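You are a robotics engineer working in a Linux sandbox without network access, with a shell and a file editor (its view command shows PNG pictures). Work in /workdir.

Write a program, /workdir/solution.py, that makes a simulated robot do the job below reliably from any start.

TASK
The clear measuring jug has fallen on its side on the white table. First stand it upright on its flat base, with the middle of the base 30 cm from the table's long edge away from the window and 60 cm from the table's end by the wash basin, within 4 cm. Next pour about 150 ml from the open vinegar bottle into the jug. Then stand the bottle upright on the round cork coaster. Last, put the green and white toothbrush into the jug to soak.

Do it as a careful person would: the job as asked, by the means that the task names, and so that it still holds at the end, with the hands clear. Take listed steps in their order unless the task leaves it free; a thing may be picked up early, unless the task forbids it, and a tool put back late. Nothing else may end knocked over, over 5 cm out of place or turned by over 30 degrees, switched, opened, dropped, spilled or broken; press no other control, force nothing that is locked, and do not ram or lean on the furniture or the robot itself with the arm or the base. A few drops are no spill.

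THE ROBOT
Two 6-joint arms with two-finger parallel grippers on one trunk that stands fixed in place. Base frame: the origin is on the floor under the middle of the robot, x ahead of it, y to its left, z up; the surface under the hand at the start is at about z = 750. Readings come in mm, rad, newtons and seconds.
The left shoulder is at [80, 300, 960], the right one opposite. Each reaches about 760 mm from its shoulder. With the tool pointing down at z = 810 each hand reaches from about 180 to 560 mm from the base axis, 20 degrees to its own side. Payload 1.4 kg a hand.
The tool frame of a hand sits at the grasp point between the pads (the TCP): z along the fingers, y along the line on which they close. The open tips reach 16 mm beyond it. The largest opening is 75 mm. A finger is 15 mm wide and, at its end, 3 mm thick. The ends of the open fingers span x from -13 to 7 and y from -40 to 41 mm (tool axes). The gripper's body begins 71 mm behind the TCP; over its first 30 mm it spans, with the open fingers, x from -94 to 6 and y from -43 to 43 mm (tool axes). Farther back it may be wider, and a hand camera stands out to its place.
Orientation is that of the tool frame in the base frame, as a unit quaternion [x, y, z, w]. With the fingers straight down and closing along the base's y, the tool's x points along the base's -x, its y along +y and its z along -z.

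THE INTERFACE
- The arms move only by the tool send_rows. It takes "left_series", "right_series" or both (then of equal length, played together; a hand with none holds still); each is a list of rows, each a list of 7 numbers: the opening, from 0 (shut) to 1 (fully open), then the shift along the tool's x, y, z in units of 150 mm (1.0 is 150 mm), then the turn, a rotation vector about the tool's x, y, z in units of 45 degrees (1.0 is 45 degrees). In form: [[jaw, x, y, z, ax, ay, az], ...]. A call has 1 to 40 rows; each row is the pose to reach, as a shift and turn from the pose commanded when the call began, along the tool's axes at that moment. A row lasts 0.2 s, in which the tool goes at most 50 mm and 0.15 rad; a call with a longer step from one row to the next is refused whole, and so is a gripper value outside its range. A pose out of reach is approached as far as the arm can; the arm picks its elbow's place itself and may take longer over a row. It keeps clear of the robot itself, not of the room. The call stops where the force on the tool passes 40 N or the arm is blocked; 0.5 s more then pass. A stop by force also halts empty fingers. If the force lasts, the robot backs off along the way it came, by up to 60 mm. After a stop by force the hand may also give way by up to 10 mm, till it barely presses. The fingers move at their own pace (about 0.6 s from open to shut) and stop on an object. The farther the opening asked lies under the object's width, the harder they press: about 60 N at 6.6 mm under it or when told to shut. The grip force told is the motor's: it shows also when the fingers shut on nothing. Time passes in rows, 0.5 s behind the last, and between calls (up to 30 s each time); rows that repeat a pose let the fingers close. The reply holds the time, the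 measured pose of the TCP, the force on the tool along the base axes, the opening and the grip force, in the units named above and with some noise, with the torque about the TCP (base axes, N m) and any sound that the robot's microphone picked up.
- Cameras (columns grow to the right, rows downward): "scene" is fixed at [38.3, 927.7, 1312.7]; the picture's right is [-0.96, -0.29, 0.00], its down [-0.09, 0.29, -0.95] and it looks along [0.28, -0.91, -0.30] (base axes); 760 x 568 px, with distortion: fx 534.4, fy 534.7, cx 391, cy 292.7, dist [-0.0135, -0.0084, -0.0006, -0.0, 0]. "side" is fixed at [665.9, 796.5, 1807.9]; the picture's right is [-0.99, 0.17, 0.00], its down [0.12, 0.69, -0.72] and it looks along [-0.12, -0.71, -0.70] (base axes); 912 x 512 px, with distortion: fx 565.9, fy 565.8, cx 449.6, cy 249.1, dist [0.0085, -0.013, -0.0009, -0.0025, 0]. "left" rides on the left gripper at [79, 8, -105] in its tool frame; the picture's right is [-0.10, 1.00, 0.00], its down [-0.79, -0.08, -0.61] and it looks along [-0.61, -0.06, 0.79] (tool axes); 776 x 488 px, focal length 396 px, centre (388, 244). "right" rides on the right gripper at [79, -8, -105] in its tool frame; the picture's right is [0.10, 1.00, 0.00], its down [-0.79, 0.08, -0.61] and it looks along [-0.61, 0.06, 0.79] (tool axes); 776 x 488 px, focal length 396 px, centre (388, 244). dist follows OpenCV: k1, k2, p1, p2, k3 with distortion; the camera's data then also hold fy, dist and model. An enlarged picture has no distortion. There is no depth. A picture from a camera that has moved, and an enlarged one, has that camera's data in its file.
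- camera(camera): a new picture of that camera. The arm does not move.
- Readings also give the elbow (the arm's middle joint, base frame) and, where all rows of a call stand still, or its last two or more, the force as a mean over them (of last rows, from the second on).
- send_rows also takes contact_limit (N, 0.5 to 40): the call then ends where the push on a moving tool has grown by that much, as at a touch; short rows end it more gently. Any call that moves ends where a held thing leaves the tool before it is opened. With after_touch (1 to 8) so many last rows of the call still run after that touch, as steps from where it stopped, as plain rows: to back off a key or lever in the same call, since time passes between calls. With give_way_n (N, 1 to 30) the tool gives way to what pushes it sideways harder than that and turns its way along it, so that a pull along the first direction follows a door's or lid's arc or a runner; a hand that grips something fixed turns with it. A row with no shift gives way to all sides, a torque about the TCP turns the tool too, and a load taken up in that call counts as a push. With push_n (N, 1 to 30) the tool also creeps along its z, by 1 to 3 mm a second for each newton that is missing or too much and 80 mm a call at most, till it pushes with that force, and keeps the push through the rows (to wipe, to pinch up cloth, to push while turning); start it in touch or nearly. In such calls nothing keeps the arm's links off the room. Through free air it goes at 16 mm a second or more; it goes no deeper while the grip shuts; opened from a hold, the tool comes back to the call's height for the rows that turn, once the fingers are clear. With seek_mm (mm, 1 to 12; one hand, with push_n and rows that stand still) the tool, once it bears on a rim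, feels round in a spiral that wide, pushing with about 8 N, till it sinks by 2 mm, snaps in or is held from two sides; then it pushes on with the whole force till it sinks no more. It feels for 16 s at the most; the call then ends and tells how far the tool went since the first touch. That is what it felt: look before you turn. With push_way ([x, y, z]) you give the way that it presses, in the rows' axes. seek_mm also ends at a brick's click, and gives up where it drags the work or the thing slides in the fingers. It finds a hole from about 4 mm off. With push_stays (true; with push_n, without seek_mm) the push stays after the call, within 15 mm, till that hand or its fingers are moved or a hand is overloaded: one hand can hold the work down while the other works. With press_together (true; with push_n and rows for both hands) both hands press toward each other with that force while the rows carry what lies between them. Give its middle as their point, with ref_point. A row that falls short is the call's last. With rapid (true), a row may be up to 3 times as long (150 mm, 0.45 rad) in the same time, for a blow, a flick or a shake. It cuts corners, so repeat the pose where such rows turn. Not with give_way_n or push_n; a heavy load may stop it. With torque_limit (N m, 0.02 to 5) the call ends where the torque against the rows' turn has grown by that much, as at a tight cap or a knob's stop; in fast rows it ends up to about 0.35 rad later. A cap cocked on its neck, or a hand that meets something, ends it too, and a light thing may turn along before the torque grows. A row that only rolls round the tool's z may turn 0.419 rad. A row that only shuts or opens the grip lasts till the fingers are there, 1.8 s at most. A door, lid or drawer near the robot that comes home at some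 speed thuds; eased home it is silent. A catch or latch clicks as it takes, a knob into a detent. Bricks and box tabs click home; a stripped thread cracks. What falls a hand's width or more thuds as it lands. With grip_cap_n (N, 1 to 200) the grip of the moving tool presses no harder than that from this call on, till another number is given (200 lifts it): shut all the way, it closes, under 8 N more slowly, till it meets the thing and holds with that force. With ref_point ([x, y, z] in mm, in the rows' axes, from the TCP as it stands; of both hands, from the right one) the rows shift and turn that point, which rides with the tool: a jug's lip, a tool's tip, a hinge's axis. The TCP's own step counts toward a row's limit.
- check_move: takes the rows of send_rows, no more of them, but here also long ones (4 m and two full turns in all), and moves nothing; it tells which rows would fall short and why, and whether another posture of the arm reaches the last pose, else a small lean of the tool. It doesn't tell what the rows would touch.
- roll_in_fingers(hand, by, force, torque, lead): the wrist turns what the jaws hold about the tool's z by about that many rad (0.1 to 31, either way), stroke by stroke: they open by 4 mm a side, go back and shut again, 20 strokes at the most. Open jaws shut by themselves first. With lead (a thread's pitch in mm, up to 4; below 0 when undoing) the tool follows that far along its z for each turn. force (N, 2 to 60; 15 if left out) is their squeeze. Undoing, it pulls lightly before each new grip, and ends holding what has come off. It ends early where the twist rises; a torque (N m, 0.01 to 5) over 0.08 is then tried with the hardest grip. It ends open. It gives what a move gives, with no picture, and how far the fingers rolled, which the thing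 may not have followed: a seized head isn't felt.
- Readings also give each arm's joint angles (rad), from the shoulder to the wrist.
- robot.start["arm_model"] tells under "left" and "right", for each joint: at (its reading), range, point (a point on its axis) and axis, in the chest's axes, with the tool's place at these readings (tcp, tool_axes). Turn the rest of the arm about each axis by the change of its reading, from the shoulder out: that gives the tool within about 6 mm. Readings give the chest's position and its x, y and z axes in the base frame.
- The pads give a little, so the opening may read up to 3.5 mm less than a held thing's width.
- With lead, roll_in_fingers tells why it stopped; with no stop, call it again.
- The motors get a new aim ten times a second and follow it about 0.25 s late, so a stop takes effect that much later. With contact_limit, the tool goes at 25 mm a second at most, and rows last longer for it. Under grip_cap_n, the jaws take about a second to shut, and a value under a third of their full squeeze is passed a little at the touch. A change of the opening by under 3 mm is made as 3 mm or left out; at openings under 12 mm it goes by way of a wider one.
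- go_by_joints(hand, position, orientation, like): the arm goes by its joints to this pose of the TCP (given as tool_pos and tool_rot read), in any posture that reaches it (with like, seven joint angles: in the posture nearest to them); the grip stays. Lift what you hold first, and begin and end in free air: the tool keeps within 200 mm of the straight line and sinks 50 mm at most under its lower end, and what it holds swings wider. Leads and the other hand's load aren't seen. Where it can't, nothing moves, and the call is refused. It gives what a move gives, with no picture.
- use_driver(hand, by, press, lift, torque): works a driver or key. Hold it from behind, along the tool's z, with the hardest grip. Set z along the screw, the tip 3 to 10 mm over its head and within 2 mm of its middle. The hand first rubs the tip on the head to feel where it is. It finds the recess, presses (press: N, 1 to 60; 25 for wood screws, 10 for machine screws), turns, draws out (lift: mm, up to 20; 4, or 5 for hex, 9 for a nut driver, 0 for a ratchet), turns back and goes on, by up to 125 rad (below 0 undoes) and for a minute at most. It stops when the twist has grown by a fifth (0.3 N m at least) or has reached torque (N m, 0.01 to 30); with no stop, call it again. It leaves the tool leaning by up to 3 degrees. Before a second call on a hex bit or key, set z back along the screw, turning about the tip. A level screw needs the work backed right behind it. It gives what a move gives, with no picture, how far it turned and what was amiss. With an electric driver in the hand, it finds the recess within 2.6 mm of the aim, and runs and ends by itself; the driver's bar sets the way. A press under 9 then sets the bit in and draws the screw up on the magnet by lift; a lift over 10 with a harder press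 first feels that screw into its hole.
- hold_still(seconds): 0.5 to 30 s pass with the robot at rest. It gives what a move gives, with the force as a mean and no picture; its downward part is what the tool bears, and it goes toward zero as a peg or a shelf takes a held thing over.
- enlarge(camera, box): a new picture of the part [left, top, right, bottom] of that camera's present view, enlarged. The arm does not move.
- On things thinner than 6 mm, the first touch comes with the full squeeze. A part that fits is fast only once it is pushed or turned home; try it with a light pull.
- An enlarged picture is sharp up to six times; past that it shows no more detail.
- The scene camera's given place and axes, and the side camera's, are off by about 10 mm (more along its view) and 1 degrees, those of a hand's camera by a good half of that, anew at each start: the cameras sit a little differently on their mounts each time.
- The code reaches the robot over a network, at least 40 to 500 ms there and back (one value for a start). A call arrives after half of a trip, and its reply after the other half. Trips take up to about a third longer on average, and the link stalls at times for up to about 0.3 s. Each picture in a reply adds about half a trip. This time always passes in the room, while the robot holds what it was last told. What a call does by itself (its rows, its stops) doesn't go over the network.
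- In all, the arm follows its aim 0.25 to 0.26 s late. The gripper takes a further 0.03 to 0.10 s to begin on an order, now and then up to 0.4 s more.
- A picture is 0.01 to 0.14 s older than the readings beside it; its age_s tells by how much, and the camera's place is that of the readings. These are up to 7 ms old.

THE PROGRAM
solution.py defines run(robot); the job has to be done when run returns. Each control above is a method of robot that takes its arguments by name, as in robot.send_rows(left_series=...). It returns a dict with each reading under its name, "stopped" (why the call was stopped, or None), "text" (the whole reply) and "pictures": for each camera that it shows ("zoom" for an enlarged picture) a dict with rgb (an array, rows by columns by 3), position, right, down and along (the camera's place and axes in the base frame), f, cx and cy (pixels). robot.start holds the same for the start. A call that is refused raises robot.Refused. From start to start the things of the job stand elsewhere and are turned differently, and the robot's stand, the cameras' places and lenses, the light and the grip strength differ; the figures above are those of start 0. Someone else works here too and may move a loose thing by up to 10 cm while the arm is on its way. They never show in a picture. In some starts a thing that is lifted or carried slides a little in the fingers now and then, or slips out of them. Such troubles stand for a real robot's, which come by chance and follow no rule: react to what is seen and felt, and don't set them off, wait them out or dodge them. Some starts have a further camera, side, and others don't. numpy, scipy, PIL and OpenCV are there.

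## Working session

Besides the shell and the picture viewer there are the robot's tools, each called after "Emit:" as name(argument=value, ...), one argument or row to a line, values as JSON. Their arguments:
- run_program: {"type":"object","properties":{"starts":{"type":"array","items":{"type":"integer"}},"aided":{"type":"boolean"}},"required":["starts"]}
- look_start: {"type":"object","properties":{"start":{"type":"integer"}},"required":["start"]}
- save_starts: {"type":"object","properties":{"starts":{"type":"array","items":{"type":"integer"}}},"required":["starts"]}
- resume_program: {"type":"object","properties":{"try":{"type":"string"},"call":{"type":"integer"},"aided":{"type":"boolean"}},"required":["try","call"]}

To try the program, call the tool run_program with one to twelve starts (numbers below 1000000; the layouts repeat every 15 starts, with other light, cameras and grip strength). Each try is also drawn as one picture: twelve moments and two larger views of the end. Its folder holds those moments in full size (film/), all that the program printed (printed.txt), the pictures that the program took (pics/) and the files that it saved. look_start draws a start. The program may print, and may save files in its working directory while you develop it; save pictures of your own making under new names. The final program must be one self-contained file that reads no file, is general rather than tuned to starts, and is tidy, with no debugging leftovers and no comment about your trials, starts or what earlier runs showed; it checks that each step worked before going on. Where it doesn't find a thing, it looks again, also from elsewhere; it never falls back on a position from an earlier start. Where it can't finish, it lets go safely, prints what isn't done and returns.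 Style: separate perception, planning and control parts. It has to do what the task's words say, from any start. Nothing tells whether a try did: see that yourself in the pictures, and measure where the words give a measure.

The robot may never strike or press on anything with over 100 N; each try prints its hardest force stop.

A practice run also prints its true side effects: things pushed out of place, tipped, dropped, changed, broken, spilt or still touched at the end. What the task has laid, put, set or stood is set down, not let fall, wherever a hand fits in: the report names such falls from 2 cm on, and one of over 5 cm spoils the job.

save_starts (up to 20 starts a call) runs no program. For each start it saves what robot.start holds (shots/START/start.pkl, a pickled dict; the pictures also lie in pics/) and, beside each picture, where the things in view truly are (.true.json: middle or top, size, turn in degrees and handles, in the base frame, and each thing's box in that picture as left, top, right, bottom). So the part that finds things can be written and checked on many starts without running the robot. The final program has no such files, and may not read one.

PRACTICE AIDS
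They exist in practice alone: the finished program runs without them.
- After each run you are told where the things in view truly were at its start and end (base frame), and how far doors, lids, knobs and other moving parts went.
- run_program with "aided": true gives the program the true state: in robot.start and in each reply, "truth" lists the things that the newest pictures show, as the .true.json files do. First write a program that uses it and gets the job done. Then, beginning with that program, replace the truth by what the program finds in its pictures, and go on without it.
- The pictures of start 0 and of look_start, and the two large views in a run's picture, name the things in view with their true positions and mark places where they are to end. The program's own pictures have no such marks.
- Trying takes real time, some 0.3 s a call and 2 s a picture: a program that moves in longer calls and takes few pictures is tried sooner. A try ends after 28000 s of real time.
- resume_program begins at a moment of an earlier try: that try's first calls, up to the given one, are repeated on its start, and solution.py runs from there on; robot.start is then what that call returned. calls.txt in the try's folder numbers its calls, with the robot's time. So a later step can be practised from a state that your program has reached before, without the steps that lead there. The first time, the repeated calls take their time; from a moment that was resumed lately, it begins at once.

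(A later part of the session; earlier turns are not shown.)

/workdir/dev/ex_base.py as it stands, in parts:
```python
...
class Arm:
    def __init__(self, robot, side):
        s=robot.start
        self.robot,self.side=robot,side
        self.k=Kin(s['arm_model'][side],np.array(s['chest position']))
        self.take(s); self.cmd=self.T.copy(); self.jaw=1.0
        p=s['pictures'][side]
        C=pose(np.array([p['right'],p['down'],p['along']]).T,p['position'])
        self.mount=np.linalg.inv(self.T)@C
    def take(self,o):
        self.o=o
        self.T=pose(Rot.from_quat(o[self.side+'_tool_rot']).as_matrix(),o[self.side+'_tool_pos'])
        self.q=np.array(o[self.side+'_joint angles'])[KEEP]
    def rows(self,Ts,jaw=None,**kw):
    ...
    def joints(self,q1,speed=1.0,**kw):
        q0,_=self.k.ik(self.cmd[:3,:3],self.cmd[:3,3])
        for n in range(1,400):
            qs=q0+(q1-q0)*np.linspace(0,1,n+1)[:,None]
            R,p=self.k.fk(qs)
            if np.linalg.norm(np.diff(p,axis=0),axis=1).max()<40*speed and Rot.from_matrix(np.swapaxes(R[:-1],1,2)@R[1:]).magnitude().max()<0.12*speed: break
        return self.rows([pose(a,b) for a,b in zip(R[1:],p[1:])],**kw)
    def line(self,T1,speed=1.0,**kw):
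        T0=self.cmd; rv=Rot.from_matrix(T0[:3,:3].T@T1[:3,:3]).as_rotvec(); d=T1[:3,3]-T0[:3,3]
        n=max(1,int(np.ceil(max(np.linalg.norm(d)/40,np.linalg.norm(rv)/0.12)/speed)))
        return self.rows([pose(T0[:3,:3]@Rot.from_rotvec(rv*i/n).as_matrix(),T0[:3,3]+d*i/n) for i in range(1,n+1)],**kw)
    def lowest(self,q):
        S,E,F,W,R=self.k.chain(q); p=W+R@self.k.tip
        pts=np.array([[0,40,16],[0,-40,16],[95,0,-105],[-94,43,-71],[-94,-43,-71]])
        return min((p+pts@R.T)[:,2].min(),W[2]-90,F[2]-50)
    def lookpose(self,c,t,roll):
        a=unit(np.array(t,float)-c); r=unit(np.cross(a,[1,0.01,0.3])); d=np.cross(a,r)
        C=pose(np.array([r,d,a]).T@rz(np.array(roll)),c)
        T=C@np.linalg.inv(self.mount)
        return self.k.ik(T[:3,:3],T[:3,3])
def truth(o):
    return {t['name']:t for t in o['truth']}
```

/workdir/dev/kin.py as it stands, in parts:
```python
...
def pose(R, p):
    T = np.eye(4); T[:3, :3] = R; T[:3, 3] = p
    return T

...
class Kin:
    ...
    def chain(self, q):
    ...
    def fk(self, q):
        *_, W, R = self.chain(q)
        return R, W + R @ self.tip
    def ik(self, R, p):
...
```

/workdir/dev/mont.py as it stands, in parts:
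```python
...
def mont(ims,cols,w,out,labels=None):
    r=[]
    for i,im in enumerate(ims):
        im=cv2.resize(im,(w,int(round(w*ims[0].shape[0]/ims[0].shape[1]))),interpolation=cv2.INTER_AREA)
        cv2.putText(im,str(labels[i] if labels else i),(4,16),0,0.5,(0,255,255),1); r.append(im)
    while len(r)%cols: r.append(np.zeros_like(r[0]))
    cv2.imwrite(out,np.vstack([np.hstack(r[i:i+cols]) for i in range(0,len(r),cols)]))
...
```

```bash
cd /workdir; cat > dev/ba0.py <<'E'
import sys; sys.path.insert(0,'/workdir/dev')
from kin import *
import pickle,time
np.set_printoptions(precision=2,suppress=True,linewidth=160)
D=pickle.load(open(sys.argv[1],'rb'))
log=D['log']
# finger mask: pixels that stay dark in all pictures
for side in('left','right'):
    st=np.array([e['pic']['rgb'].max(2) for e in log if e['side']==side])
    m=np.percentile(st,75,axis=0)
    cv2.imwrite(f'view/m_{side}.png',np.clip(m*1.5,0,255).astype(np.uint8))
e=log[40]; g=cv2.cvtColor(e['pic']['rgb'],cv2.COLOR_RGB2GRAY).astype(np.float32)
lg=np.log(g+8); hp=cv2.GaussianBlur(lg,(0,0),1.2)-cv2.GaussianBlur(lg,(0,0),12)
a=np.clip(128+hp*1500,0,255).astype(np.uint8)
e=log[46]; g=cv2.cvtColor(e['pic']['rgb'],cv2.COLOR_RGB2GRAY).astype(np.float32)
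lg=np.log(g+8); hp=cv2.GaussianBlur(lg,(0,0),1.2)-cv2.GaussianBlur(lg,(0,0),12)
b=np.clip(128+hp*1500,0,255).astype(np.uint8)
cv2.imwrite('view/a.png',np.vstack([np.hstack([a,b]),np.hstack([cv2.imread('view/m_left.png',0),cv2.imread('view/m_right.png',0)])]))
E
python3 dev/ba0.py runs/003_start2/log.pkl
```

```text
(no output)
```

View /workdir/view/a.png

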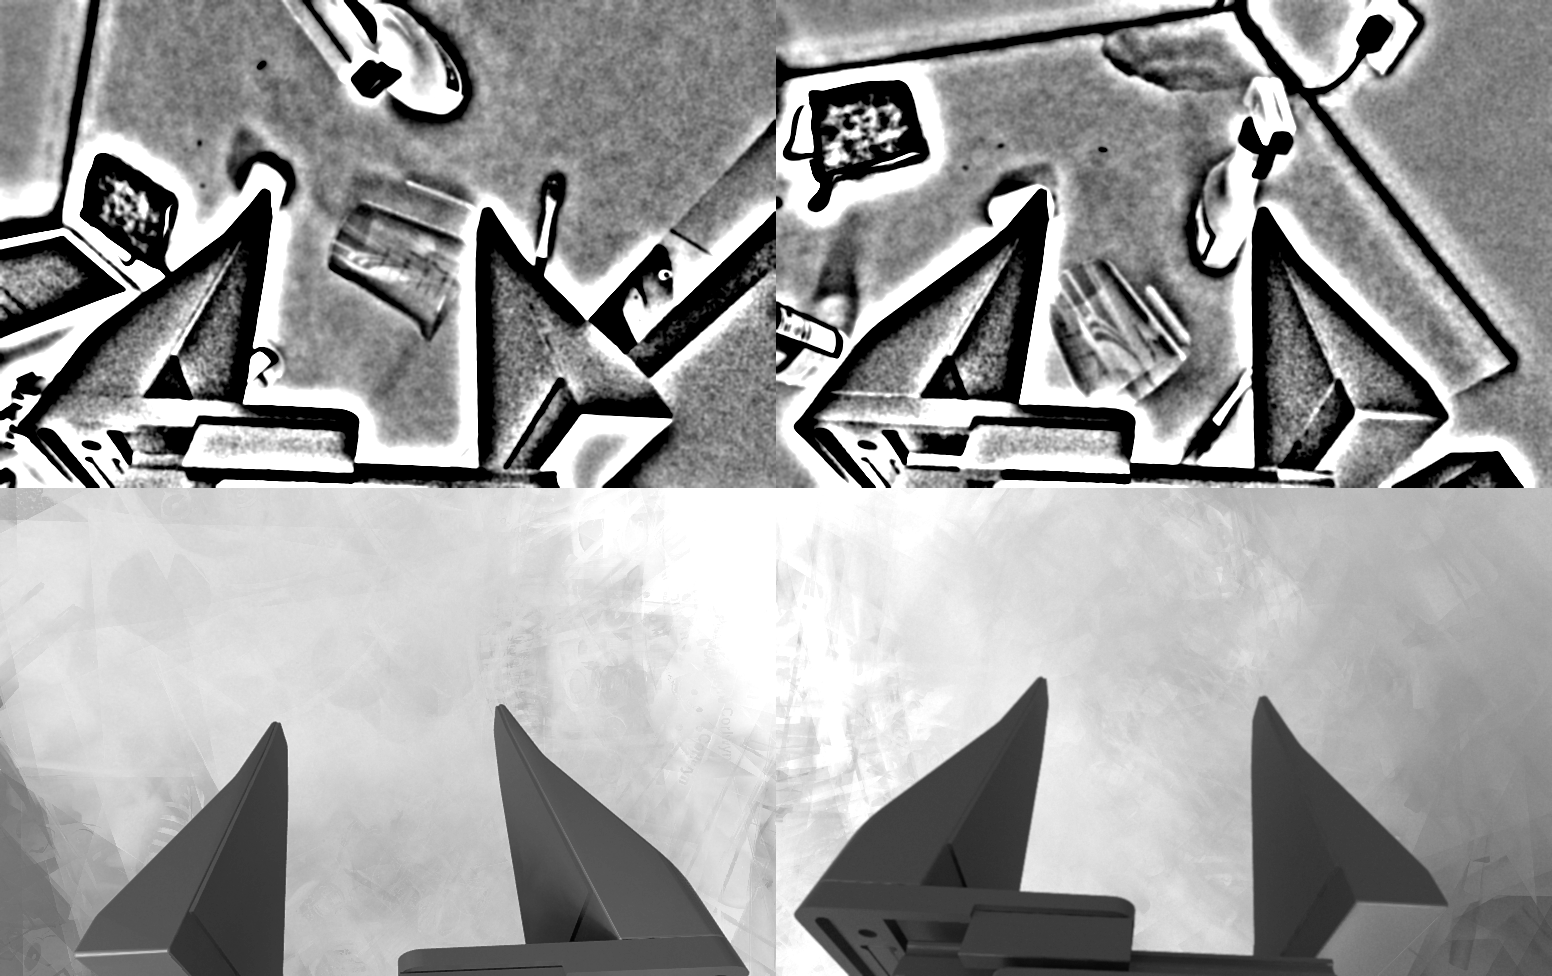

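```bash
cd /workdir; cat > dev/ba1.py <<'E'
import sys; sys.path.insert(0,'/workdir/dev')
from kin import *
import pickle,time
np.set_printoptions(precision=2,suppress=True,linewidth=160)
D=pickle.load(open(sys.argv[1],'rb'))
log=D['log']
masks={}
for side in('left','right'):
    st=np.array([e['pic']['rgb'].max(2) for e in log if e['side']==side])
    m=np.percentile(st,85,axis=0); masks[side]=cv2.erode((m>0.6*np.median(m[:200])).astype(np.uint8),np.ones((7,7)))
RES=1.5
X,Y=np.meshgrid(np.arange(150,1000,RES),np.arange(-600,700,RES),indexing='ij')
def ortho(p,mask):
    d=np.stack([X,Y,750+0*X],-1)-p['position']; z=np.maximum(d@p['along'],1)
    u=(p['cx']+p['f']*(d@p['right'])/z).astype(np.float32); v=(p['cy']+p['f']*(d@p['down'])/z).astype(np.float32)
    g=np.log(p['rgb'].astype(np.float32).mean(2)+4)
    gs=cv2.GaussianBlur(g,(0,0),1.5); gm=np.hypot(cv2.Sobel(gs,cv2.CV_32F,1,0),cv2.Sobel(gs,cv2.CV_32F,0,1))/8
    ok=cv2.erode(((gm<0.007)&(mask>0)).astype(np.uint8),np.ones((7,7)))
    o=cv2.remap(cv2.GaussianBlur(g,(0,0),0.7),u,v,cv2.INTER_LINEAR); w=cv2.remap(ok.astype(np.float32),u,v,cv2.INTER_LINEAR)*(z<800)
    w=(w>0.99).astype(np.float32)
    bl=lambda a,s: cv2.GaussianBlur(a*w,(0,0),s)/(cv2.GaussianBlur(w,(0,0),s)+1e-6)
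    h=(o-bl(o,5))*w; h=(h-bl(h,5))*w
    return bl(h,1.3)*w,w
ims=[]
for i in(40,41,46):
    e=log[i]; h,w=ortho(e['pic'],masks[e['side']]); print(h[w>0].std())
    ims.append(np.clip(128+h*12000,0,255).astype(np.uint8)[:,:560])
cv2.imwrite('view/a.png',np.hstack(ims))
def match(a,b):
    out=[]
    for i in range(30,a[0].shape[0]-90,40):
        for j in range(30,a[0].shape[1]-90,40):
            if a[1][i:i+60,j:j+60].mean()<0.8 or b[1][i:i+60,j:j+60].mean()<0.7: continue
            r=cv2.matchTemplate(np.clip(b[0][i-30:i+90,j-30:j+90],-.008,.008),np.clip(a[0][i:i+60,j:j+60],-.008,.008),cv2.TM_CCOEFF_NORMED)
            _,mx,_,l=cv2.minMaxLoc(r); out.append((X[i,j],Y[i,j],round(mx,2),(l[1]-30)*RES,(l[0]-30)*RES))
    return out
O={i:ortho(log[i]['pic'],masks[log[i]['side']]) for i in(40,41,46,2,3)}
for a,b in((40,41),(40,46),(2,3)):
    print(a,b); print(np.array(match(O[a],O[b]))[:14])
E
python3 dev/ba1.py runs/003_start2/log.pkl
```

```text
0.003937256
0.0040640505
0.0041252705
40 41
[[ 615.   -255.      0.41  -18.     13.5 ]
 [ 795.   -255.      0.33  -27.     10.5 ]
 [ 795.   -195.      0.39  -25.5     9.  ]
 [ 795.   -135.      0.39  -24.      6.  ]
 [ 855.   -195.      0.3   -28.5     7.5 ]
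 [ 855.   -135.      0.4   -27.      4.5 ]
 [ 855.    -75.      0.46  -25.5     4.5 ]]
40 46
[[ 795.   -255.      0.36  -25.5     6.  ]
 [ 795.   -195.      0.4   -24.      4.5 ]
 [ 795.   -135.      0.36  -22.5     3.  ]
 [ 855.   -195.      0.25   -9.     43.5 ]
 [ 855.   -135.      0.32  -25.5     0.  ]
 [ 855.    -75.      0.36  -24.     -1.5 ]]
2 3
[[195.   465.     0.55  -4.5    6.  ]
 [255.   465.     0.86  -6.     6.  ]
 [255.   525.     0.87  -6.     6.  ]
 [315.   405.     0.78  -6.     6.  ]
 [315.   465.     0.89  -6.     6.  ]
 [315.   525.     0.87  -6.     6.  ]
 [375.   525.     0.82  -6.     7.5 ]
 [555.   345.     0.69  -9.     6.  ]
 [555.   525.     0.77  -7.5    7.5 ]
 [615.   285.     0.59  -9.     6.  ]
 [615.   345.     0.67  -9.     6.  ]
 [615.   405.     0.73  -9.     6.  ]
 [615.   465.     0.72  -7.5    6.  ]
 [615.   525.     0.73  -7.5    7.5 ]]
```

View /workdir/view/a.png

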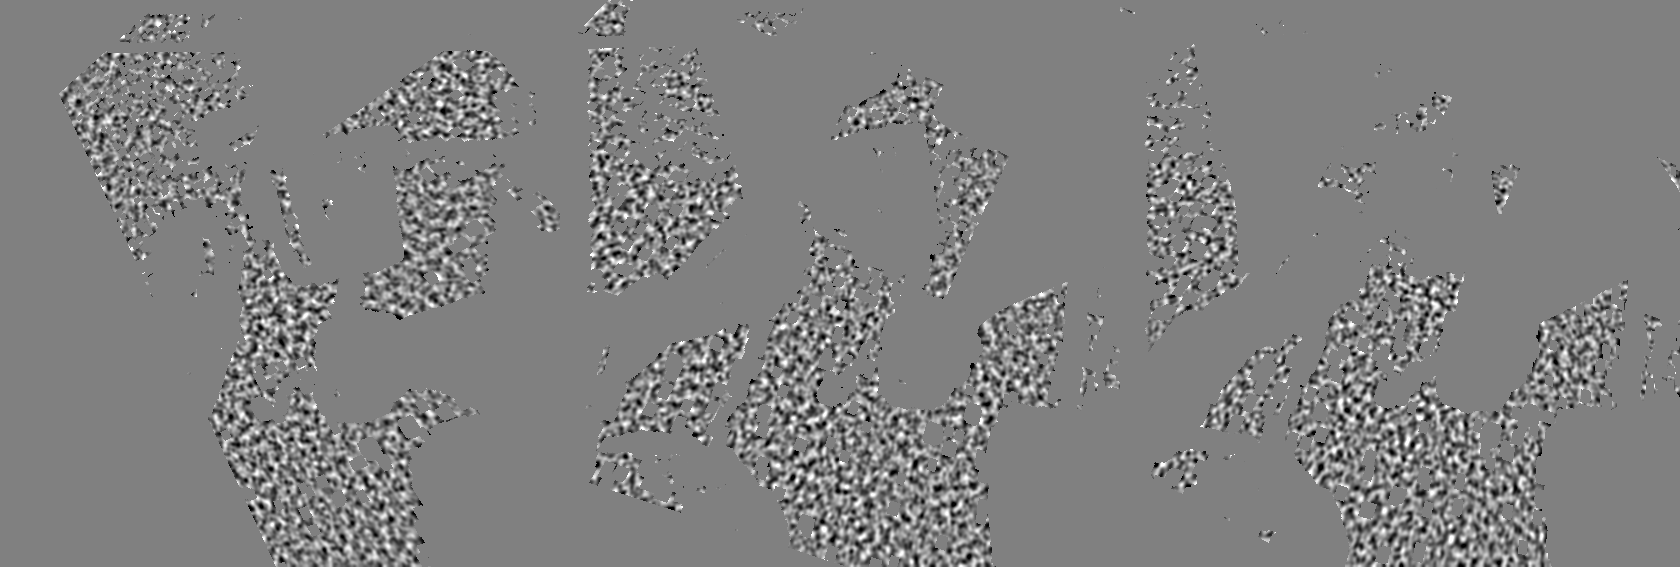

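```bash
cd /workdir; cat > dev/ba2.py <<'E'
import sys; sys.path.insert(0,'/workdir/dev')
from kin import *
import pickle,time,itertools
from scipy.optimize import least_squares
from scipy.sparse import lil_matrix
np.set_printoptions(precision=2,suppress=True,linewidth=160)
D=pickle.load(open(sys.argv[1],'rb'))
log=D['log']
masks={}
for side in('left','right'):
    st=np.array([e['pic']['rgb'].max(2) for e in log if e['side']==side])
    m=np.percentile(st,85,axis=0); masks[side]=cv2.erode((m>0.6*np.median(m[:200])).astype(np.uint8),np.ones((7,7)))
RES=2.
X,Y=np.meshgrid(np.arange(150,1000,RES),np.arange(-600,700,RES),indexing='ij')
def C0(p): 
    R=Rot.from_matrix(np.array([p['right'],p['down'],p['along']]).T).as_matrix(); return pose(R,p['position'])
def proj(C,p,P):
    d=(P-C[:3,3])@C[:3,:3]; z=np.maximum(d[...,2],1)
    return np.stack([p['cx']+p['f']*d[...,0]/z,p['cy']+p['f']*d[...,1]/z],-1),z
def back(C,p,uv,h=750):
    d=np.c_[(uv[:,0]-p['cx'])/p['f'],(uv[:,1]-p['cy'])/p['f'],np.ones(len(uv))]@C[:3,:3].T
    return C[:3,3]+d*((h-C[2,3])/d[:,2])[:,None]
def ortho(C,p,mask):
    uv,z=proj(C,p,np.stack([X,Y,750+0*X],-1)); u,v=uv.astype(np.float32).transpose(2,0,1)
    g=np.log(p['rgb'].astype(np.float32).mean(2)+4)
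    gs=cv2.GaussianBlur(g,(0,0),2); gm=np.hypot(cv2.Sobel(gs,cv2.CV_32F,1,0),cv2.Sobel(gs,cv2.CV_32F,0,1))/8
    ok=cv2.erode(((gm<0.009)&(mask>0)).astype(np.uint8),np.ones((5,5)))
    o=cv2.remap(cv2.GaussianBlur(g,(0,0),0.7),u,v,cv2.INTER_LINEAR); w=cv2.remap(ok.astype(np.float32),u,v,cv2.INTER_LINEAR)*(z<700)*(z>1)
    w=(w>0.99).astype(np.float32)
    bl=lambda a,s: cv2.GaussianBlur(a*w,(0,0),s)/(cv2.GaussianBlur(w,(0,0),s)+1e-6)
    h=(o-bl(o,4))*w; h=(h-bl(h,4))*w
    return np.clip(bl(h,0.9)*w,-.008,.008),w
def match(a,b,S):
    out=[]; N=44
    both=cv2.blur(a[1]*b[1],(N,N),anchor=(0,0))
    for i in range(S,a[0].shape[0]-N-S,26):
        for j in range(S,a[0].shape[1]-N-S,26):
            if both[i,j]<0.6: continue
            r=cv2.matchTemplate(b[0][i-S:i+N+S,j-S:j+N+S],a[0][i:i+N,j:j+N],cv2.TM_CCORR)
            _,mx,_,(x,y)=cv2.minMaxLoc(r)
            if min(x,y)<1 or max(x,y)>2*S-1: continue
            n=mx/np.sqrt((a[0][i:i+N,j:j+N]**2).sum()*(b[0][i-S+y:i-S+y+N,j-S+x:j-S+x+N]**2).sum())
            if n<0.27: continue
            sub=lambda l,c,r_:0.5*(l-r_)/(l-2*c+r_)
            dy=y-S+sub(r[y-1,x],mx,r[y+1,x]); dx=x-S+sub(r[y,x-1],mx,r[y,x+1])
            w=a[1][i:i+N,j:j+N]*b[1][i-S+y:i-S+y+N,j-S+x:j-S+x+N]
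            cx=(X[i:i+N,j:j+N]*w).sum()/w.sum(); cy=(Y[i:i+N,j:j+N]*w).sum()/w.sum()
            out.append((cx,cy,cx+dy*RES,cy+dx*RES,n))
    return np.array(out)
pics=[e['pic'] for e in log]; Cs0=[C0(p) for p in pics]; n=len(pics)
def cams(x): return [pose(Rot.from_rotvec(v[:3]).as_matrix()@C[:3,:3],C[:3,3]+v[3:]*100) for C,v in zip(Cs0,x.reshape(n,6))]
x=np.zeros(6*n)
for S in(28,12,5,4):
    t=time.time(); Cs=cams(x); O=[ortho(C,e['pic'],masks[e['side']]) for C,e in zip(Cs,log)]
    M=[]
    for a,b in itertools.combinations(range(n),2):
        if (O[a][1]*O[b][1]).sum()<6000: continue
        m=match(O[a],O[b],S)
        if len(m)<4: continue
        A,inl=cv2.estimateAffine2D(m[:,:2].copy(),m[:,2:4].copy(),ransacReprojThreshold=2.5)
        if A is None or inl.sum()<5: continue
        m=m[inl.ravel()>0]; z=np.full((len(m),1),750.)
        M.append((a,b,proj(Cs[a],pics[a],np.hstack([m[:,:2],z]))[0],proj(Cs[b],pics[b],np.hstack([m[:,2:4],z]))[0]))
    def res(x):
        Cs=cams(x); r=[]
        for a,b,ua,ub in M:
            r.append((proj(Cs[b],pics[b],back(Cs[a],pics[a],ua))[0]-ub).ravel())
        return np.concatenate(r+[(x.reshape(n,6)*[3,3,3,1.5,1.5,1.5]).ravel()])
    J=lil_matrix((len(res(x)),6*n),dtype=int); k=0
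    for a,b,ua,ub in M:
        J[k:k+ua.size,6*a:6*a+6]=1; J[k:k+ua.size,6*b:6*b+6]=1; k+=ua.size
    for i in range(6*n): J[k+i,i]=1
    from scipy.optimize._numdiff import approx_derivative
    for it in range(6):
        r=res(x); Jm=approx_derivative(res,x,method='2-point',sparsity=J); w=1/(1+(r/1.5)**2) if it>1 else 1+0*r; w[k:]=1
        Jw=Jm.multiply(w[:,None]).tocsr(); x=x-np.linalg.solve((Jm.T@Jw).toarray(),Jw.T@r)
    r=res(x); print(S,len(M),k//2,np.median(abs(r[:k])),time.time()-t)
cnt=np.zeros(n)
for a,b,ua,ub in M: cnt[a]+=len(ua); cnt[b]+=len(ua)
Cs=cams(x)
for i in range(n):
    E=np.linalg.inv(Cs0[i])@Cs[i]
    print(log[i]['side'],int(cnt[i]),np.degrees(Rot.from_matrix(E[:3,:3]).as_rotvec()),E[:3,3].round(1))
pickle.dump((Cs,cnt,M),open(sys.argv[1].replace('log','cams'),'wb'))
acc=0;ww=0
for C,e in zip(Cs,log):
    uv,z=proj(C,e['pic'],np.stack([X,Y,750+0*X],-1)); u,v=uv.astype(np.float32).transpose(2,0,1)
    w=cv2.remap(masks[e['side']].astype(np.float32),u,v,1)*(z>1)/z**4
    acc=acc+cv2.remap(e['pic']['rgb'],u,v,1)*w[...,None]; ww=ww+w
cv2.imwrite('view/a.png',cv2.resize((acc/(ww[...,None]+1e-20))[::-1,::-1,::-1].astype(np.uint8),None,fx=1.5,fy=1.5))
E
python3 dev/ba2.py runs/003_start2/log.pkl
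```

```text
28 718 16574 0.17680281445953483 95.71205687522888
12 842 21850 0.14346963525753154 130.59216475486755
5 849 21630 0.14348125735561723 115.47400617599487
4 856 21890 0.14525028560552755 129.57273721694946
left 1267 [ 0.28  4.53 -0.09] [-1.4 -6.3  6.6]
left 1232 [ 0.45 -2.98 -1.17] [ -0.3 -11.4   6.1]
left 899 [ 0.73 -2.62 -1.23] [-2.4 -7.6  3.3]
left 799 [-0.56 -2.34 -1.74] [-4.  -8.6  7.4]
left 738 [-0.73 -2.16 -1.17] [-4.3 -7.1  9. ]
left 851 [ 0.9  -2.43  0.76] [ 0.8 -6.1  5.2]
left 693 [-0.37 -2.26 -0.49] [-1.7 -6.3  8.3]
left 707 [ 0.18 -2.57 -0.98] [-1.1 -8.7  3.7]
left 856 [-0.69 -1.66 -3.03] [-7.2 -8.9  6.1]
left 866 [ 1.15 -2.72 -0.93] [-0.7 -9.5  3.1]
left 604 [ 0.78 -2.54 -0.5 ] [-1.1 -7.7  4.2]
left 806 [ 0.31 -1.57 -3.26] [-9.4 -7.   4.6]
left 806 [-0.86 -2.23 -1.58] [ -3.5 -11.2   6.7]
left 1385 [-0.06 -2.79 -2.17] [ -3.2 -11.2   6. ]
left 898 [ 0.36 -2.21 -2.56] [-6.8 -7.8  4.4]
left 756 [ 0.2  -1.07 -3.72] [-11.2  -7.1   4.4]
left 835 [ 1.29 -2.22 -2.49] [-5.8 -8.3  0.6]
left 926 [ 0.83 -2.59 -1.9 ] [ -2.9 -10.4   2.6]
left 911 [ 3.06 -2.04 -1.49] [-2.6 -8.3 -1.7]
left 1459 [ 0.22 -3.44  0.23] [ 2.9 -9.3  8.6]
left 1360 [-0.22 -2.8  -0.41] [ 0.2 -9.   8.2]
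left 1025 [-0.59 -1.79 -2.59] [-7.1 -7.   6.7]
left 1147 [ 0.57  4.16 -1.78] [-5.3 -6.3  3.2]
left 921 [ 0.66  4.05 -2.9 ] [-6.4 -5.   6. ]
right 1042 [ 0.33  1.77 -0.11] [ 7.8 -1.1 -0.7]
right 894 [-0.43  1.57 -0.18] [ 3.4 -2.8 -0.2]
right 622 [0.6  1.47 0.22] [ 5.4 -3.8 -4.5]
right 677 [-0.11  1.04 -0.79] [ 9.1 -1.1 -0.9]
right 983 [-0.31  1.7   0.23] [ 6.6 -1.1 -0.8]
right 643 [-0.32  1.32 -0.75] [ 7.1 -1.8 -0.9]
right 792 [-0.72  1.8  -0.1 ] [ 2.2 -1.9  1.6]
right 1042 [-0.88  1.48  0.23] [ 6.1 -3.1  0.3]
right 659 [0.74 1.12 0.04] [ 2.6 -4.3 -3.4]
right 864 [-0.76  1.63 -0.1 ] [ 4.  -3.5  2.4]
right 937 [ 0.2   1.72 -0.02] [ 2.6 -3.7 -0.9]
right 836 [0.07 1.74 1.  ] [ 6.2 -1.  -2.9]
right 765 [-1.21  1.42  1.11] [ 7.9 -1.6  1.3]
right 940 [ 0.81  1.35 -0.23] [ 4.4 -4.  -3.2]
right 1083 [-0.37  1.64 -0.2 ] [ 4.8 -0.7  0.6]
right 927 [0.11 1.87 0.08] [ 6.1 -0.5  0.5]
right 1100 [-0.78  1.57  0.78] [ 6.  -1.7 -0.7]
right 1056 [ 0.08  1.75 -0.58] [4.7 0.4 1.5]
right 747 [-0.53  1.02 -0.22] [10.7 -1.2 -1.8]
right 917 [-0.75  1.44 -0.01] [6.3 0.  1.2]
right 1242 [ 0.49  1.94 -0.83] [ 6.2 -0.4 -0.4]
right 566 [ 0.59  1.88 -0.52] [ 7.2 -2.1 -4.3]
right 690 [ 0.06  1.36 -1.11] [5.2 0.6 0.8]
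right 1009 [-0.84  1.44  1.1 ] [ 6.9 -2.  -0.9]
```

```bash
cd /workdir; cat > dev/ba3.py <<'E'
import sys; sys.path.insert(0,'/workdir/dev')
from kin import *
import pickle
from scipy.optimize import least_squares
np.set_printoptions(precision=2,suppress=True,linewidth=170)
D=pickle.load(open(sys.argv[1],'rb')); log=D['log']; s=D['start']
Cs,cnt,M=pickle.load(open(sys.argv[1].replace('log','cams'),'rb'))
K={h:Kin(s['arm_model'][h],np.array(s['chest position'])) for h in('left','right')}
def C0(p): 
    R=Rot.from_matrix(np.array([p['right'],p['down'],p['along']]).T).as_matrix(); return pose(R,p['position'])
def ex(v): return pose(Rot.from_rotvec(v[:3]).as_matrix(),v[3:])
def grav(k,q):
    # torque-like levers of masses about each joint
    def H(q):
        S,E,F,W,R=k.chain(q); return 1.0*(S+E)[2]/2+0.5*E[2]+0.7*(E+F)[2]/2+0.4*F[2]+0.4*W[2]+0.7*(W+R@[5,0,60])[2]
    return -np.array([(H(q+1e-4*e)-H(q-1e-4*e))/2e-4 for e in np.eye(6)])*9.81e-3
recs=[]
for e,C in zip(log,Cs):
    h=e['side']; k=K[h]; o=e['o']
    T=pose(Rot.from_quat(o[h+'_tool_rot']).as_matrix(),o[h+'_tool_pos'])
    q=np.array(o[h+'_joint angles'])[[0,1,3,4,5,6]]
    recs.append(dict(h=h,q=q,C=C,mount=np.linalg.inv(pose(*k.fk(q)))@C0(e['pic']),g=grav(k,q),lag=e['qcmd']-q))
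for i,r in enumerate(recs):
    prev=recs[i-1]['q'] if i and recs[i-1]['h']==r['h'] else np.array([0,0.0,1.0,1.3,1.57,0])
    r['dir']=np.sign(r['q']-prev)
mount={h:pose(Rot.from_matrix([r['mount'][:3,:3] for r in recs if r['h']==h]).mean().as_matrix(),np.mean([r['mount'][:3,3] for r in recs if r['h']==h],0)) for h in K}
print(mount)
def run(feats):
    nf=len(feats); na=12+6*nf
    def model(x,r):
        a=x[6:].reshape(2,na)[int(r['h']=='right')]
        dq=a[:6]+sum(a[12+6*i:18+6*i]*f(r) for i,f in enumerate(feats))
        return dq,a
    def res(x):
        out=[]
        for r in recs:
            dq,a=model(x,r); C=ex(x[:6]*[0,0,1,1,1,1])@pose(*K[r['h']].fk(r['q']+dq))@mount[r['h']]@ex(a[6:12])
            E=np.linalg.inv(C)@r['C']; out.append(np.r_[Rot.from_matrix(E[:3,:3]).as_rotvec()*300,E[:3,3]])
        pr=np.r_[[1,1,1,.01,.01,.01],np.tile(np.r_[[10]*6,[50]*3,[.2]*3,[5]*6*nf],2)]
        return np.r_[np.ravel(out),x*pr]
    x=least_squares(res,np.zeros(6+2*na)).x
    r=res(x)[:6*len(recs)].reshape(-1,6); print('rms',np.sqrt((r**2).mean(0)),'gauge',x[:6])
    for a in x[6:].reshape(2,na):
        print('  off',np.degrees(a[:6]),'mount',np.degrees(a[6:9]),a[9:12],*[np.degrees(a[12+6*i:18+6*i]) for i in range(nf)])
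    return x,model
x,model=run([])
run([lambda r:r['g']])
run([lambda r:r['g'],lambda r:r['dir']])
x,model=run([lambda r:r['g'],lambda r:r['dir'],lambda r:np.tanh(r['g']/0.03)])
for r in recs:
    dq,a=model(x,r); T=np.linalg.inv(ex(x[:6]*[0,0,1,1,1,1]))@r['C']@np.linalg.inv(mount[r['h']]@ex(a[6:12]))
    q,_=K[r['h']].ik(T[:3,:3],T[:3,3]); print(r['h'][0],np.degrees(q-r['q']),np.degrees(q-r['q']-dq),r['g'],r['dir'].astype(int),(T[:3,3]-K[r['h']].fk(r['q'])[1]).round(0))
E
python3 dev/ba3.py runs/003_start2/log.pkl
```

```text
{'left': array([[  -0.1 ,   -0.79,   -0.61,   79.21],
       [   1.  ,   -0.08,   -0.06,    7.43],
       [   0.  ,   -0.61,    0.79, -104.72],
       [   0.  ,    0.  ,    0.  ,    1.  ]]), 'right': array([[   0.1 ,   -0.79,   -0.61,   79.13],
       [   1.  ,    0.08,    0.06,   -7.33],
       [  -0.  ,   -0.61,    0.79, -104.09],
       [   0.  ,    0.  ,    0.  ,    1.  ]])}
rms [1.41 1.32 0.88 1.29 1.04 0.82] gauge [ 0.    0.   -0.    2.84 -3.13 -4.46]
  off [-0.87  0.37 -0.77  3.98 -0.3   0.91] mount [0.71 0.32 0.09] [ 0.57 -6.88  0.13]
  off [ 0.27  0.08 -0.74  2.66 -0.21  0.64] mount [ 0.15  0.08 -0.23] [ 2.33  1.09 -2.56]
rms [1.1  1.23 0.99 1.09 0.96 0.86] gauge [ 0.    0.   -0.    2.66 -2.77 -1.98]
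  off [-0.79  0.28 -0.21  3.68 -0.29  0.96] mount [0.54 0.31 0.09] [ 0.57 -6.94  1.02] [ 0.    0.01 -0.   -0.37 -0.86 -0.33]
  off [ 0.05 -0.56  0.93  1.89 -0.95  0.42] mount [ 0.23  0.06 -0.21] [ 1.96  1.6  -2.68] [-0.    0.07 -0.16  0.33 -2.42 -1.51]
rms [1.08 1.15 0.96 0.97 0.9  0.78] gauge [ 0.    0.    0.    2.33 -2.45 -1.67]
  off [-0.71  0.24  1.89  3.57 -0.24  1.03] mount [0.49 0.31 0.07] [ 0.65 -7.11  1.27] [ 0.    0.03 -0.45 -0.17 -0.93  0.04] [-0.05 -0.01  0.19  0.07  0.02  0.03]
  off [-0.01 -0.75  2.24  1.79 -0.87  0.37] mount [ 0.14  0.   -0.23] [ 1.77  1.35 -2.92] [-0.    0.1  -0.39  0.25 -2.36  0.12] [-0.05 -0.12 -0.   -0.07 -0.02 -0.03]
rms [1.07 1.09 0.94 0.99 0.85 0.72] gauge [ 0.    0.    0.    2.08 -2.48 -0.55]
  off [-0.73  0.17  0.45  0.96 -0.24  1.01] mount [0.55 0.32 0.08] [ 0.66 -7.09  1.45] [ 0.    0.02 -0.48 -0.09 -1.28  2.67] [-0.04  0.01  0.2   0.08  0.01  0.03] [ 0.    0.09  1.79  2.39  0.14 -0.09]
  off [-0.03 -0.86  0.48  0.41  1.02  0.37] mount [ 0.13 -0.03 -0.23] [ 1.6   1.25 -2.63] [ 0.    0.07 -0.37  0.51 -2.58 -0.31] [-0.05 -0.07  0.02 -0.08 -0.03  0.01] [-0.    0.23  1.91  1.1   1.95 -0.06]
l [-0.66  0.42 -0.08  3.26  0.08  0.92] [ 0.11  0.08 -0.21  0.04  0.37 -0.13] [-0.    3.95  4.83  0.54  0.14 -0.02] [ 1 -1  1 -1 -1  1] [-5.  7. -7.]
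l [-0.75  1.06 -1.25  4.05  0.2   0.97] [ 0.03  0.59 -1.15  0.65  0.22 -0.01] [-0.    8.6   4.47  0.39 -0.28  0.01] [ 1  1 -1  1  1 -1] [-5. 10. -5.]
l [-0.78  0.34 -0.13  3.24 -0.46  0.8 ] [-0.09  0.03 -0.3   0.02 -0.39 -0.24] [-0.    2.45  4.77  0.51 -0.25  0.02] [-1 -1  1 -1 -1  1] [-9.  4. -6.]
l [-0.72  0.46 -0.29  3.36 -0.33  0.96] [-0.03  0.09 -0.26  0.15 -0.17 -0.03] [-0.    4.16  5.17  0.68 -0.18  0.02] [-1  1  1 -1 -1 -1] [-9.  4. -9.]
l [-1.05 -0.05  0.52  2.73 -0.65  0.71] [-0.36 -0.32  0.54 -0.47 -0.5  -0.28] [-0.    0.72  5.15  0.82 -0.18  0.02] [-1 -1  1 -1  1 -1] [ -8.   3. -11.]
l [-0.75 -0.44  0.75  2.19  0.24 -0.07] [ 0.03 -0.51  0.64 -1.2   0.22 -1.11] [-0.   -0.14  4.9   0.56 -0.31  0.02] [ 1 -1  1  1  1  1] [-4.  7. -5.]
l [-0.97 -0.25  0.76  2.42 -0.34  0.4 ] [-0.28 -0.32  0.67 -0.97 -0.29 -0.59] [-0.   -0.29  4.93  0.6  -0.27  0.01] [-1 -1  1  1 -1 -1] [-8.  5. -9.]
l [-0.79  0.36 -0.18  3.24 -0.3   0.85] [-0.1  -0.02  0.01 -0.18 -0.3  -0.19] [-0.    4.68  4.64  0.17 -0.31  0.01] [-1  1 -1  1 -1  1] [-9.  5. -3.]
l [-0.66  0.6  -0.75  3.69 -0.17  1.02] [ 0.03  0.2  -0.47  0.47  0.14  0.03] [-0.    5.95  4.84  0.6  -0.06  0.02] [-1  1 -1 -1 -1 -1] [-11.   4.  -8.]
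l [-0.98  0.41 -0.22  3.32 -0.13  0.9 ] [-0.2   0.05 -0.4  -0.09 -0.14 -0.14] [-0.    4.62  4.75  0.37 -0.3   0.02] [ 1 -1  1  1  1  1] [-8.  8. -4.]
l [-0.98  0.05  0.33  2.89 -0.09  0.76] [-0.2  -0.23  0.13 -0.52 -0.15 -0.22] [-0.    1.45  4.68  0.28 -0.34  0.01] [ 1 -1  1  1  1 -1] [-8.  7. -4.]
l [-0.5   0.03  0.25  3.35 -0.02  1.06] [ 0.19 -0.24  0.41 -0.04  0.3   0.07] [-0.    0.65  4.58  0.59 -0.03  0.02] [-1 -1 -1  1 -1 -1] [-14.   3.  -8.]
l [-1.    0.37 -0.29  3.23 -0.16  0.95] [-0.22 -0.06 -0.07 -0.02 -0.12 -0.04] [-0.    6.79  4.72  0.2  -0.27 -0.  ] [ 1  1 -1 -1  1 -1] [-10.   8.  -3.]
l [-0.57  1.08 -1.29  4.19  0.25  0.98] [ 0.21  0.62 -1.11  0.79  0.42 -0.06] [-0.    7.91  4.62  0.5  -0.17  0.01] [ 1  1 -1  1 -1  1] [-7. 10. -7.]
l [-0.7   0.33 -0.11  3.36 -0.35  0.99] [-0.01  0.01 -0.12  0.15 -0.11 -0.05] [-0.    2.98  5.1   0.66 -0.12  0.02] [-1 -1  1 -1 -1  1] [-12.   2.  -9.]
l [-0.75  0.22  0.08  3.32 -0.36  1.04] [-0.06 -0.07 -0.01 -0.06 -0.17  0.05] [-0.    1.43  4.93  0.7   0.02  0.02] [-1 -1  1  1 -1 -1] [-13.  -1. -10.]
l [-0.91  0.4  -0.46  3.59 -0.38  1.05] [-0.13  0.04 -0.22  0.2  -0.21  0.01] [-0.    3.72  4.77  0.54 -0.16  0.02] [ 1  1 -1  1  1  1] [-12.   3.  -6.]
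l [-0.91  0.68 -0.83  3.86 -0.2   1.  ] [-0.13  0.25 -0.64  0.46 -0.13  0.01] [-0.    6.57  4.63  0.42 -0.23  0.02] [ 1  1 -1  1  1 -1] [-10.   7.  -5.]
l [-0.62  0.44 -0.19  3.62  0.11  1.26] [ 0.16  0.09 -0.37  0.38  0.24  0.22] [-0.    4.35  4.74  0.39 -0.21  0.02] [ 1 -1  1 -1 -1  1] [-9.  9. -4.]
l [-0.63  0.64  0.58  3.62  0.44  1.45] [0.14 0.33 0.33 0.2  0.34 0.46] [-0.    2.9   4.6   0.12 -0.37 -0.  ] [ 1 -1  1  1  1 -1] [ 2.  9. -5.]
l [-0.62  0.3   0.3   2.88  0.26  0.6 ] [ 0.07 -0.05  0.26 -0.35  0.28 -0.38] [-0.    3.37  5.02  0.45 -0.29  0.01] [-1  1  1 -1 -1 -1] [-5.  9. -6.]
l [-0.75 -0.03  0.23  3.29 -0.28  0.92] [-0.06 -0.3   0.34 -0.1  -0.03 -0.12] [-0.    0.89  4.47  0.52 -0.11  0.01] [-1 -1 -1  1 -1  1] [-14.   3.  -8.]
l [-0.71  0.37 -0.29  3.12 -0.41  1.16] [-0.02 -0.01 -0.05 -0.12  0.06  0.12] [-0.    4.71  4.77  0.38  0.29 -0.01] [-1  1 -1 -1 -1  1] [-5.  3. -2.]
l [-0.72  0.62  0.04  2.2  -0.87  1.97] [-0.03  0.28  0.07 -1.01 -0.39  0.92] [-0.    3.74  5.19  0.61  0.29 -0.01] [-1 -1  1 -1 -1  1] [-2.  3. -4.]
r [ 0.14 -0.53  0.86  2.12  0.19  0.83] [ 0.22 -0.04  0.18  0.58  0.32  0.49] [-0.    1.03  4.68  0.2  -0.32  0.01] [ 1 -1  1  1  1 -1] [-4. -8. -3.]
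r [-0.13  0.12 -0.04  1.82 -0.4   0.3 ] [-0.15  0.26 -0.69  0.31 -0.33 -0.05] [-0.    8.1   4.65  0.16 -0.32  0.  ] [-1  1 -1  1 -1 -1] [-4. -3. -2.]
r [-0.16 -0.71  0.84  1.67 -0.32  0.38] [-0.08 -0.28  0.12 -0.14 -0.04  0.04] [-0.    1.91  4.57  0.43 -0.24  0.02] [ 1 -1  1 -1 -1  1] [-7. -5. -4.]
r [-0.69 -1.87  1.1   1.06 -0.47 -1.16] [-0.61 -0.73  0.51 -0.87 -0.19 -1.49] [-0.   -1.72  4.9   0.66 -0.27  0.02] [ 1 -1  1 -1  1 -1] [-2. -7. -5.]
r [ 0.16 -0.36  0.57  1.86 -0.09  0.49] [ 0.14  0.06 -0.01  0.23  0.22  0.14] [-0.    4.04  4.85  0.38 -0.23  0.01] [-1  1 -1  1 -1  1] [-7. -4. -4.]
r [-0.29 -1.12  0.84  1.33 -0.46 -0.43] [-0.21 -0.02  0.22 -0.67 -0.07 -0.75] [-0.   -1.1   4.85  0.79 -0.22  0.02] [ 1 -1  1 -1  1 -1] [-3. -5. -5.]
r [-0.    0.5  -0.69  2.18 -0.52  0.35] [-0.02  0.6  -1.22  0.5  -0.28  0.  ] [-0.    8.62  4.99  0.48 -0.26  0.01] [-1  1 -1  1 -1  1] [-3. -1. -4.]
r [-0.35 -0.39  0.42  1.63 -0.81  0.11] [-0.37 -0.05 -0.23 -0.1  -0.45 -0.22] [-0.    3.16  4.77  0.58 -0.21  0.02] [-1 -1  1  1 -1 -1] [-6. -3. -5.]
r [-0.44 -0.6   0.84  0.9  -0.51  0.03] [-0.37 -0.23  0.14 -0.63 -0.3  -0.3 ] [-0.    2.76  4.64  0.18 -0.29  0.02] [ 1 -1  1  1  1  1] [-5. -4. -3.]
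r [-0.26  0.27 -0.03  1.78 -0.36  0.25] [-0.19  0.37 -0.57 -0.02 -0.14 -0.1 ] [-0.    8.49  4.96  0.41 -0.29  0.01] [ 1  1 -1 -1  1 -1] [-3. -4. -5.]
r [-0.22  0.07  0.25  1.48 -0.56  0.18] [-0.14  0.23 -0.36 -0.14 -0.37 -0.15] [-0.    5.82  4.85  0.35 -0.3   0.02] [ 1 -1  1  1  1  1] [-3. -3. -4.]
r [ 0.22 -0.02  0.13  2.19 -0.53  0.62] [ 0.2   0.24 -0.52  0.49  0.06  0.29] [-0.    4.32  4.67  0.51 -0.12  0.02] [-1 -1 -1  1 -1 -1] [-8. -2. -5.]
r [ 0.04 -0.02  0.23  2.13 -0.59  0.48] [ 0.02  0.25 -0.27  0.14  0.09  0.16] [-0.    4.21  5.15  0.78 -0.06  0.02] [-1 -1  1 -1 -1 -1] [-7. -1. -8.]
r [-0.04 -0.58  1.18  1.15 -0.14  0.33] [ 0.04 -0.23  0.51 -0.36  0.01 -0.  ] [-0.    5.06  4.61  0.16 -0.31  0.02] [ 1  1 -1  1  1  1] [-5. -6. -3.]
r [ 0.14 -0.22  0.57  1.64 -0.21  0.46] [ 0.12  0.04 -0.03 -0.1  -0.07  0.11] [-0.    6.19  4.8   0.3  -0.29  0.01] [-1  1 -1 -1 -1 -1] [-5. -3. -4.]
r [ 0.14 -0.21  0.82  1.67  0.24  0.73] [0.21 0.05 0.15 0.15 0.37 0.36] [-0.    6.31  4.71  0.16 -0.3   0.  ] [ 1  1  1  1 -1  1] [-5. -6. -3.]
r [-0.06 -0.04  0.04  2.11 -0.61  0.44] [-0.08  0.24 -0.59  0.41 -0.1   0.11] [-0.    4.02  4.72  0.5  -0.15  0.01] [-1 -1 -1  1 -1 -1] [-7. -2. -4.]
r [ 0.07 -0.2   0.91  1.75  0.18  0.73] [0.15 0.04 0.26 0.25 0.18 0.37] [-0.    6.56  4.65  0.12 -0.37  0.  ] [ 1  1 -1  1  1 -1] [-3. -5. -3.]
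r [-0.76 -1.6   0.86  1.65 -0.9  -0.61] [-0.78 -0.46  0.15 -0.3  -0.53 -0.94] [-0.   -1.6   4.6   0.71 -0.21  0.02] [-1 -1  1 -1 -1 -1] [-6. -6. -6.]
r [ 0.17 -0.57  0.74  1.82 -0.17  0.57] [ 0.15 -0.24  0.07  0.2   0.09  0.22] [-0.    5.21  4.61  0.35 -0.25  0.  ] [-1  1 -1  1 -1 -1] [-7. -4. -3.]
r [ 0.04 -0.28  1.06  1.68  0.23  0.45] [ 0.12  0.1   0.42 -0.02  0.26  0.11] [-0.    2.54  4.79  0.22 -0.36  0.01] [ 1 -1  1 -1  1  1] [-2. -6. -4.]
r [ 0.61 -0.68  1.1   2.08  0.08  0.61] [ 0.59 -0.18  0.41  0.42  0.28  0.28] [-0.    0.85  4.55  0.44 -0.27  0.02] [-1 -1 -1  1 -1  1] [-5. -7. -5.]
r [ 0.09 -0.75  1.07  1.14  0.08 -0.09] [ 0.07 -0.37  0.44 -0.53  0.05 -0.45] [-0.    4.64  4.72  0.16 -0.39  0.  ] [-1  1 -1 -1  1 -1] [-3. -5. -2.]
r [-0.12  0.01  0.1   2.07 -0.66  0.42] [-0.14  0.36 -0.47  0.25 -0.03  0.07] [-0.    5.    4.86  0.46 -0.1   0.01] [-1  1 -1 -1 -1  1] [-8. -2. -5.]
```

```bash
cd /workdir; cat > dev/ex2.py <<'E'
def zoom_at(robot,cam,p,X,r):
    d=np.array(X,float)-p['position']; z=d@p['along']
    uv=np.array([p['cx']+p['f']*(d@p['right'])/z,p['cy']+p['f']*(d@p['down'])/z]); h=r*p['f']/z
    H,W=p['rgb'].shape[:2]
    return robot.enlarge(camera=cam,box=[int(max(0,uv[0]-h)),int(max(0,uv[1]-h)),int(min(W,uv[0]+h)),int(min(H,uv[1]+h))])['pictures']['zoom']
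def run(robot):
    rng=np.random.default_rng(1)
    log=[]; T=truth(robot.start)
    arms={s:Arm(robot,s) for s in('left','right')}
    for s,a in arms.items():
        U=a.cmd.copy(); U[2,3]+=100; U[0,3]-=10; a.line(U)
        a.joints(np.array([0,0.0,1.0,1.3,1.57,0]))
    J=np.array(T['measuring jug']['centre']); B=np.array(T['vinegar bottle']['centre']); Br=np.array(T['old toothbrush']['centre'])
    views=[('right',J,110,[0,0,330]),('right',J,110,[-230,30,200]),('right',J,110,[-100,-200,250]),('right',J,110,[-60,230,230]),('right',Br,110,[0,0,330]),('right',Br,110,[-170,0,200]),
           ('left',B,130,[-330,0,90]),('left',B,130,[-250,200,90]),('left',B,130,[-200,-200,200]),('left',J,110,[-50,330,140])]
    for s,t,r,off in views:
        a=arms[s]; best=None
        for k in range(1500):
            c=t+off+rng.normal(0,1,3)*k/30
            tt=t+rng.normal(0,1,3)*40
            q,m=a.lookpose(c,tt,rng.uniform(-np.pi,np.pi))
            if m<0.05: continue
            R,p=a.k.fk(q); C=pose(R,p)@a.mount; d=(t-C[:3,3])@C[:3,:3]; v=d[1]/d[2]*396+244
            if v>190 or v<100 or a.lowest(q)<(940 if s=='right' else 860): continue
            if s=='left' and np.hypot(*(p-B)[:2])<130: continue
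            best=q; break
        if best is None: print('none',s,off); continue
        a.joints(np.array([0,0.0,1.0,1.3,1.57,0]))
        o=a.joints(best); o=robot.hold_still(seconds=0.5); a.take(o)
        p=robot.camera(camera=s)['pictures'][s]
        z=zoom_at(robot,s,p,t,r)
        print(s,off,np.round(c-t),np.round(q,2))
        log.append(dict(side=s,qcmd=best,o=o,pic=p,zoom=z))
    pickle.dump(dict(log=log,start=robot.start),open('log.pkl','wb'))
E
cat dev/kin.py dev/ex_base.py dev/ex2.py > solution.py
```

```text
(no output)
```

Emit:
run_program(
  starts=[11],
  aided=true,
)

```text
start 11: the program ran to its end; ended at 74 s after 44 calls; force stops 0; side effects: none; picture: runs/004_start11/film.png
truly, at the start (base frame, mm): measuring jug middle [473.0, -83.0, 798.0], turned -81.0 degrees; white table top [770.0, -40.0, 750.0], turned -90.0 degrees; vinegar bottle middle [609.0, 269.0, 866.0], turned 9.0 degrees; coaster middle [554.0, 427.0, 753.0], turned 107.0 degrees; old toothbrush middle [428.0, -261.0, 758.0], turned -98.0 degrees; lid middle [461.0, 320.0, 759.0], turned -90.0 degrees; spray bottle trigger middle [611.0, -308.0, 975.0], turned to -0.0 degrees (shut 0.0, open 20.0); spray bottle middle [646.0, -320.0, 885.0], turned -20.0 degrees; blue cold water paddle middle [800.0, 398.0, 950.0], turned to -0.0 degrees (shut 0.0, open 20.0); dispenser plug middle [720.0, -575.0, 930.0], turned 180.0 degrees; bar of soap middle [699.0, -20.0, 765.0], turned -90.0 degrees
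truly, at the end (base frame, mm): measuring jug middle [473.0, -83.0, 798.0], turned -81.0 degrees; white table top [770.0, -40.0, 750.0], turned -90.0 degrees; vinegar bottle middle [609.0, 269.0, 866.0], turned 9.0 degrees; coaster middle [554.0, 427.0, 753.0], turned 107.0 degrees; old toothbrush middle [428.0, -261.0, 758.0], turned -98.0 degrees; spray bottle trigger middle [611.0, -308.0, 975.0], turned to -0.0 degrees (shut 0.0, open 20.0); lid middle [461.0, 320.0, 759.0], turned -90.0 degrees; spray bottle middle [646.0, -320.0, 885.0], turned -20.0 degrees; dry dropping middle [700.0, 26.0, 751.0], turned -110.0 degrees; bar of soap middle [699.0, -20.0, 765.0], turned -90.0 degrees; blue cold water paddle middle [800.0, 398.0, 950.0], turned to -0.0 degrees (shut 0.0, open 20.0)
truly, parts that move: spray bottle trigger turns from 0 (shut) to 20 (open) degrees: -0 at the start, -0 to -0 on the way, -0 at the end; blue cold water paddle turns from 0 (shut) to 20 (open) degrees: -0 at the start, -0 to -0 on the way, -0 at the end; red hot water paddle turns from 0 (shut) to 20 (open) degrees: -0 at the start, -0 to -0 on the way, -0 at the end
right [0, 0, 330] [ -6.  -1. 328.] [0.19 0.56 1.21 1.35 1.06 1.84]
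right [-230, 30, 200] [-213.   53.  236.] [0.66 0.18 1.69 0.86 1.77 1.1 ]
right [-100, -200, 250] [-106. -213.  233.] [ 0.25  0.25  1.59  1.07  1.25 -0.83]
none right [-60, 230, 230]
right [0, 0, 330] [ -0.  -2. 329.] [ 0.48  0.42  1.52  1.31  1.96 -1.3 ]
none right [-170, 0, 200]
left [-330, 0, 90] [-330.    0.   90.] [-0.17 -0.17  2.4   0.06  1.11  0.42]
left [-250, 200, 90] [-250.  200.   90.] [-0.55  0.81  1.11  1.36  0.56 -0.63]
left [-200, -200, 200] [-199. -201.  202.] [0.4  0.24 1.49 1.16 2.04 1.91]
left [-50, 330, 140] [-50. 330. 140.] [ 0.25  0.51  1.55  0.75  1.01 -0.69]
```

```bash
cd /workdir; python3 - <<'E'
import cv2,glob,numpy as np,sys
sys.path.insert(0,'dev'); from mont import mont
fs=sorted(glob.glob('runs/004_start11/pics/*zoom.png'))
ims=[]
for f in fs:
    a=cv2.imread(f).astype(float); lo,hi=np.percentile(a,[8,99.7]); ims.append(np.clip((a-lo*0.7)/(hi-lo*0.7)*255,0,255).astype(np.uint8))
mont(ims,2,776,'view/a.png')
E
```

```text
(no output)
```

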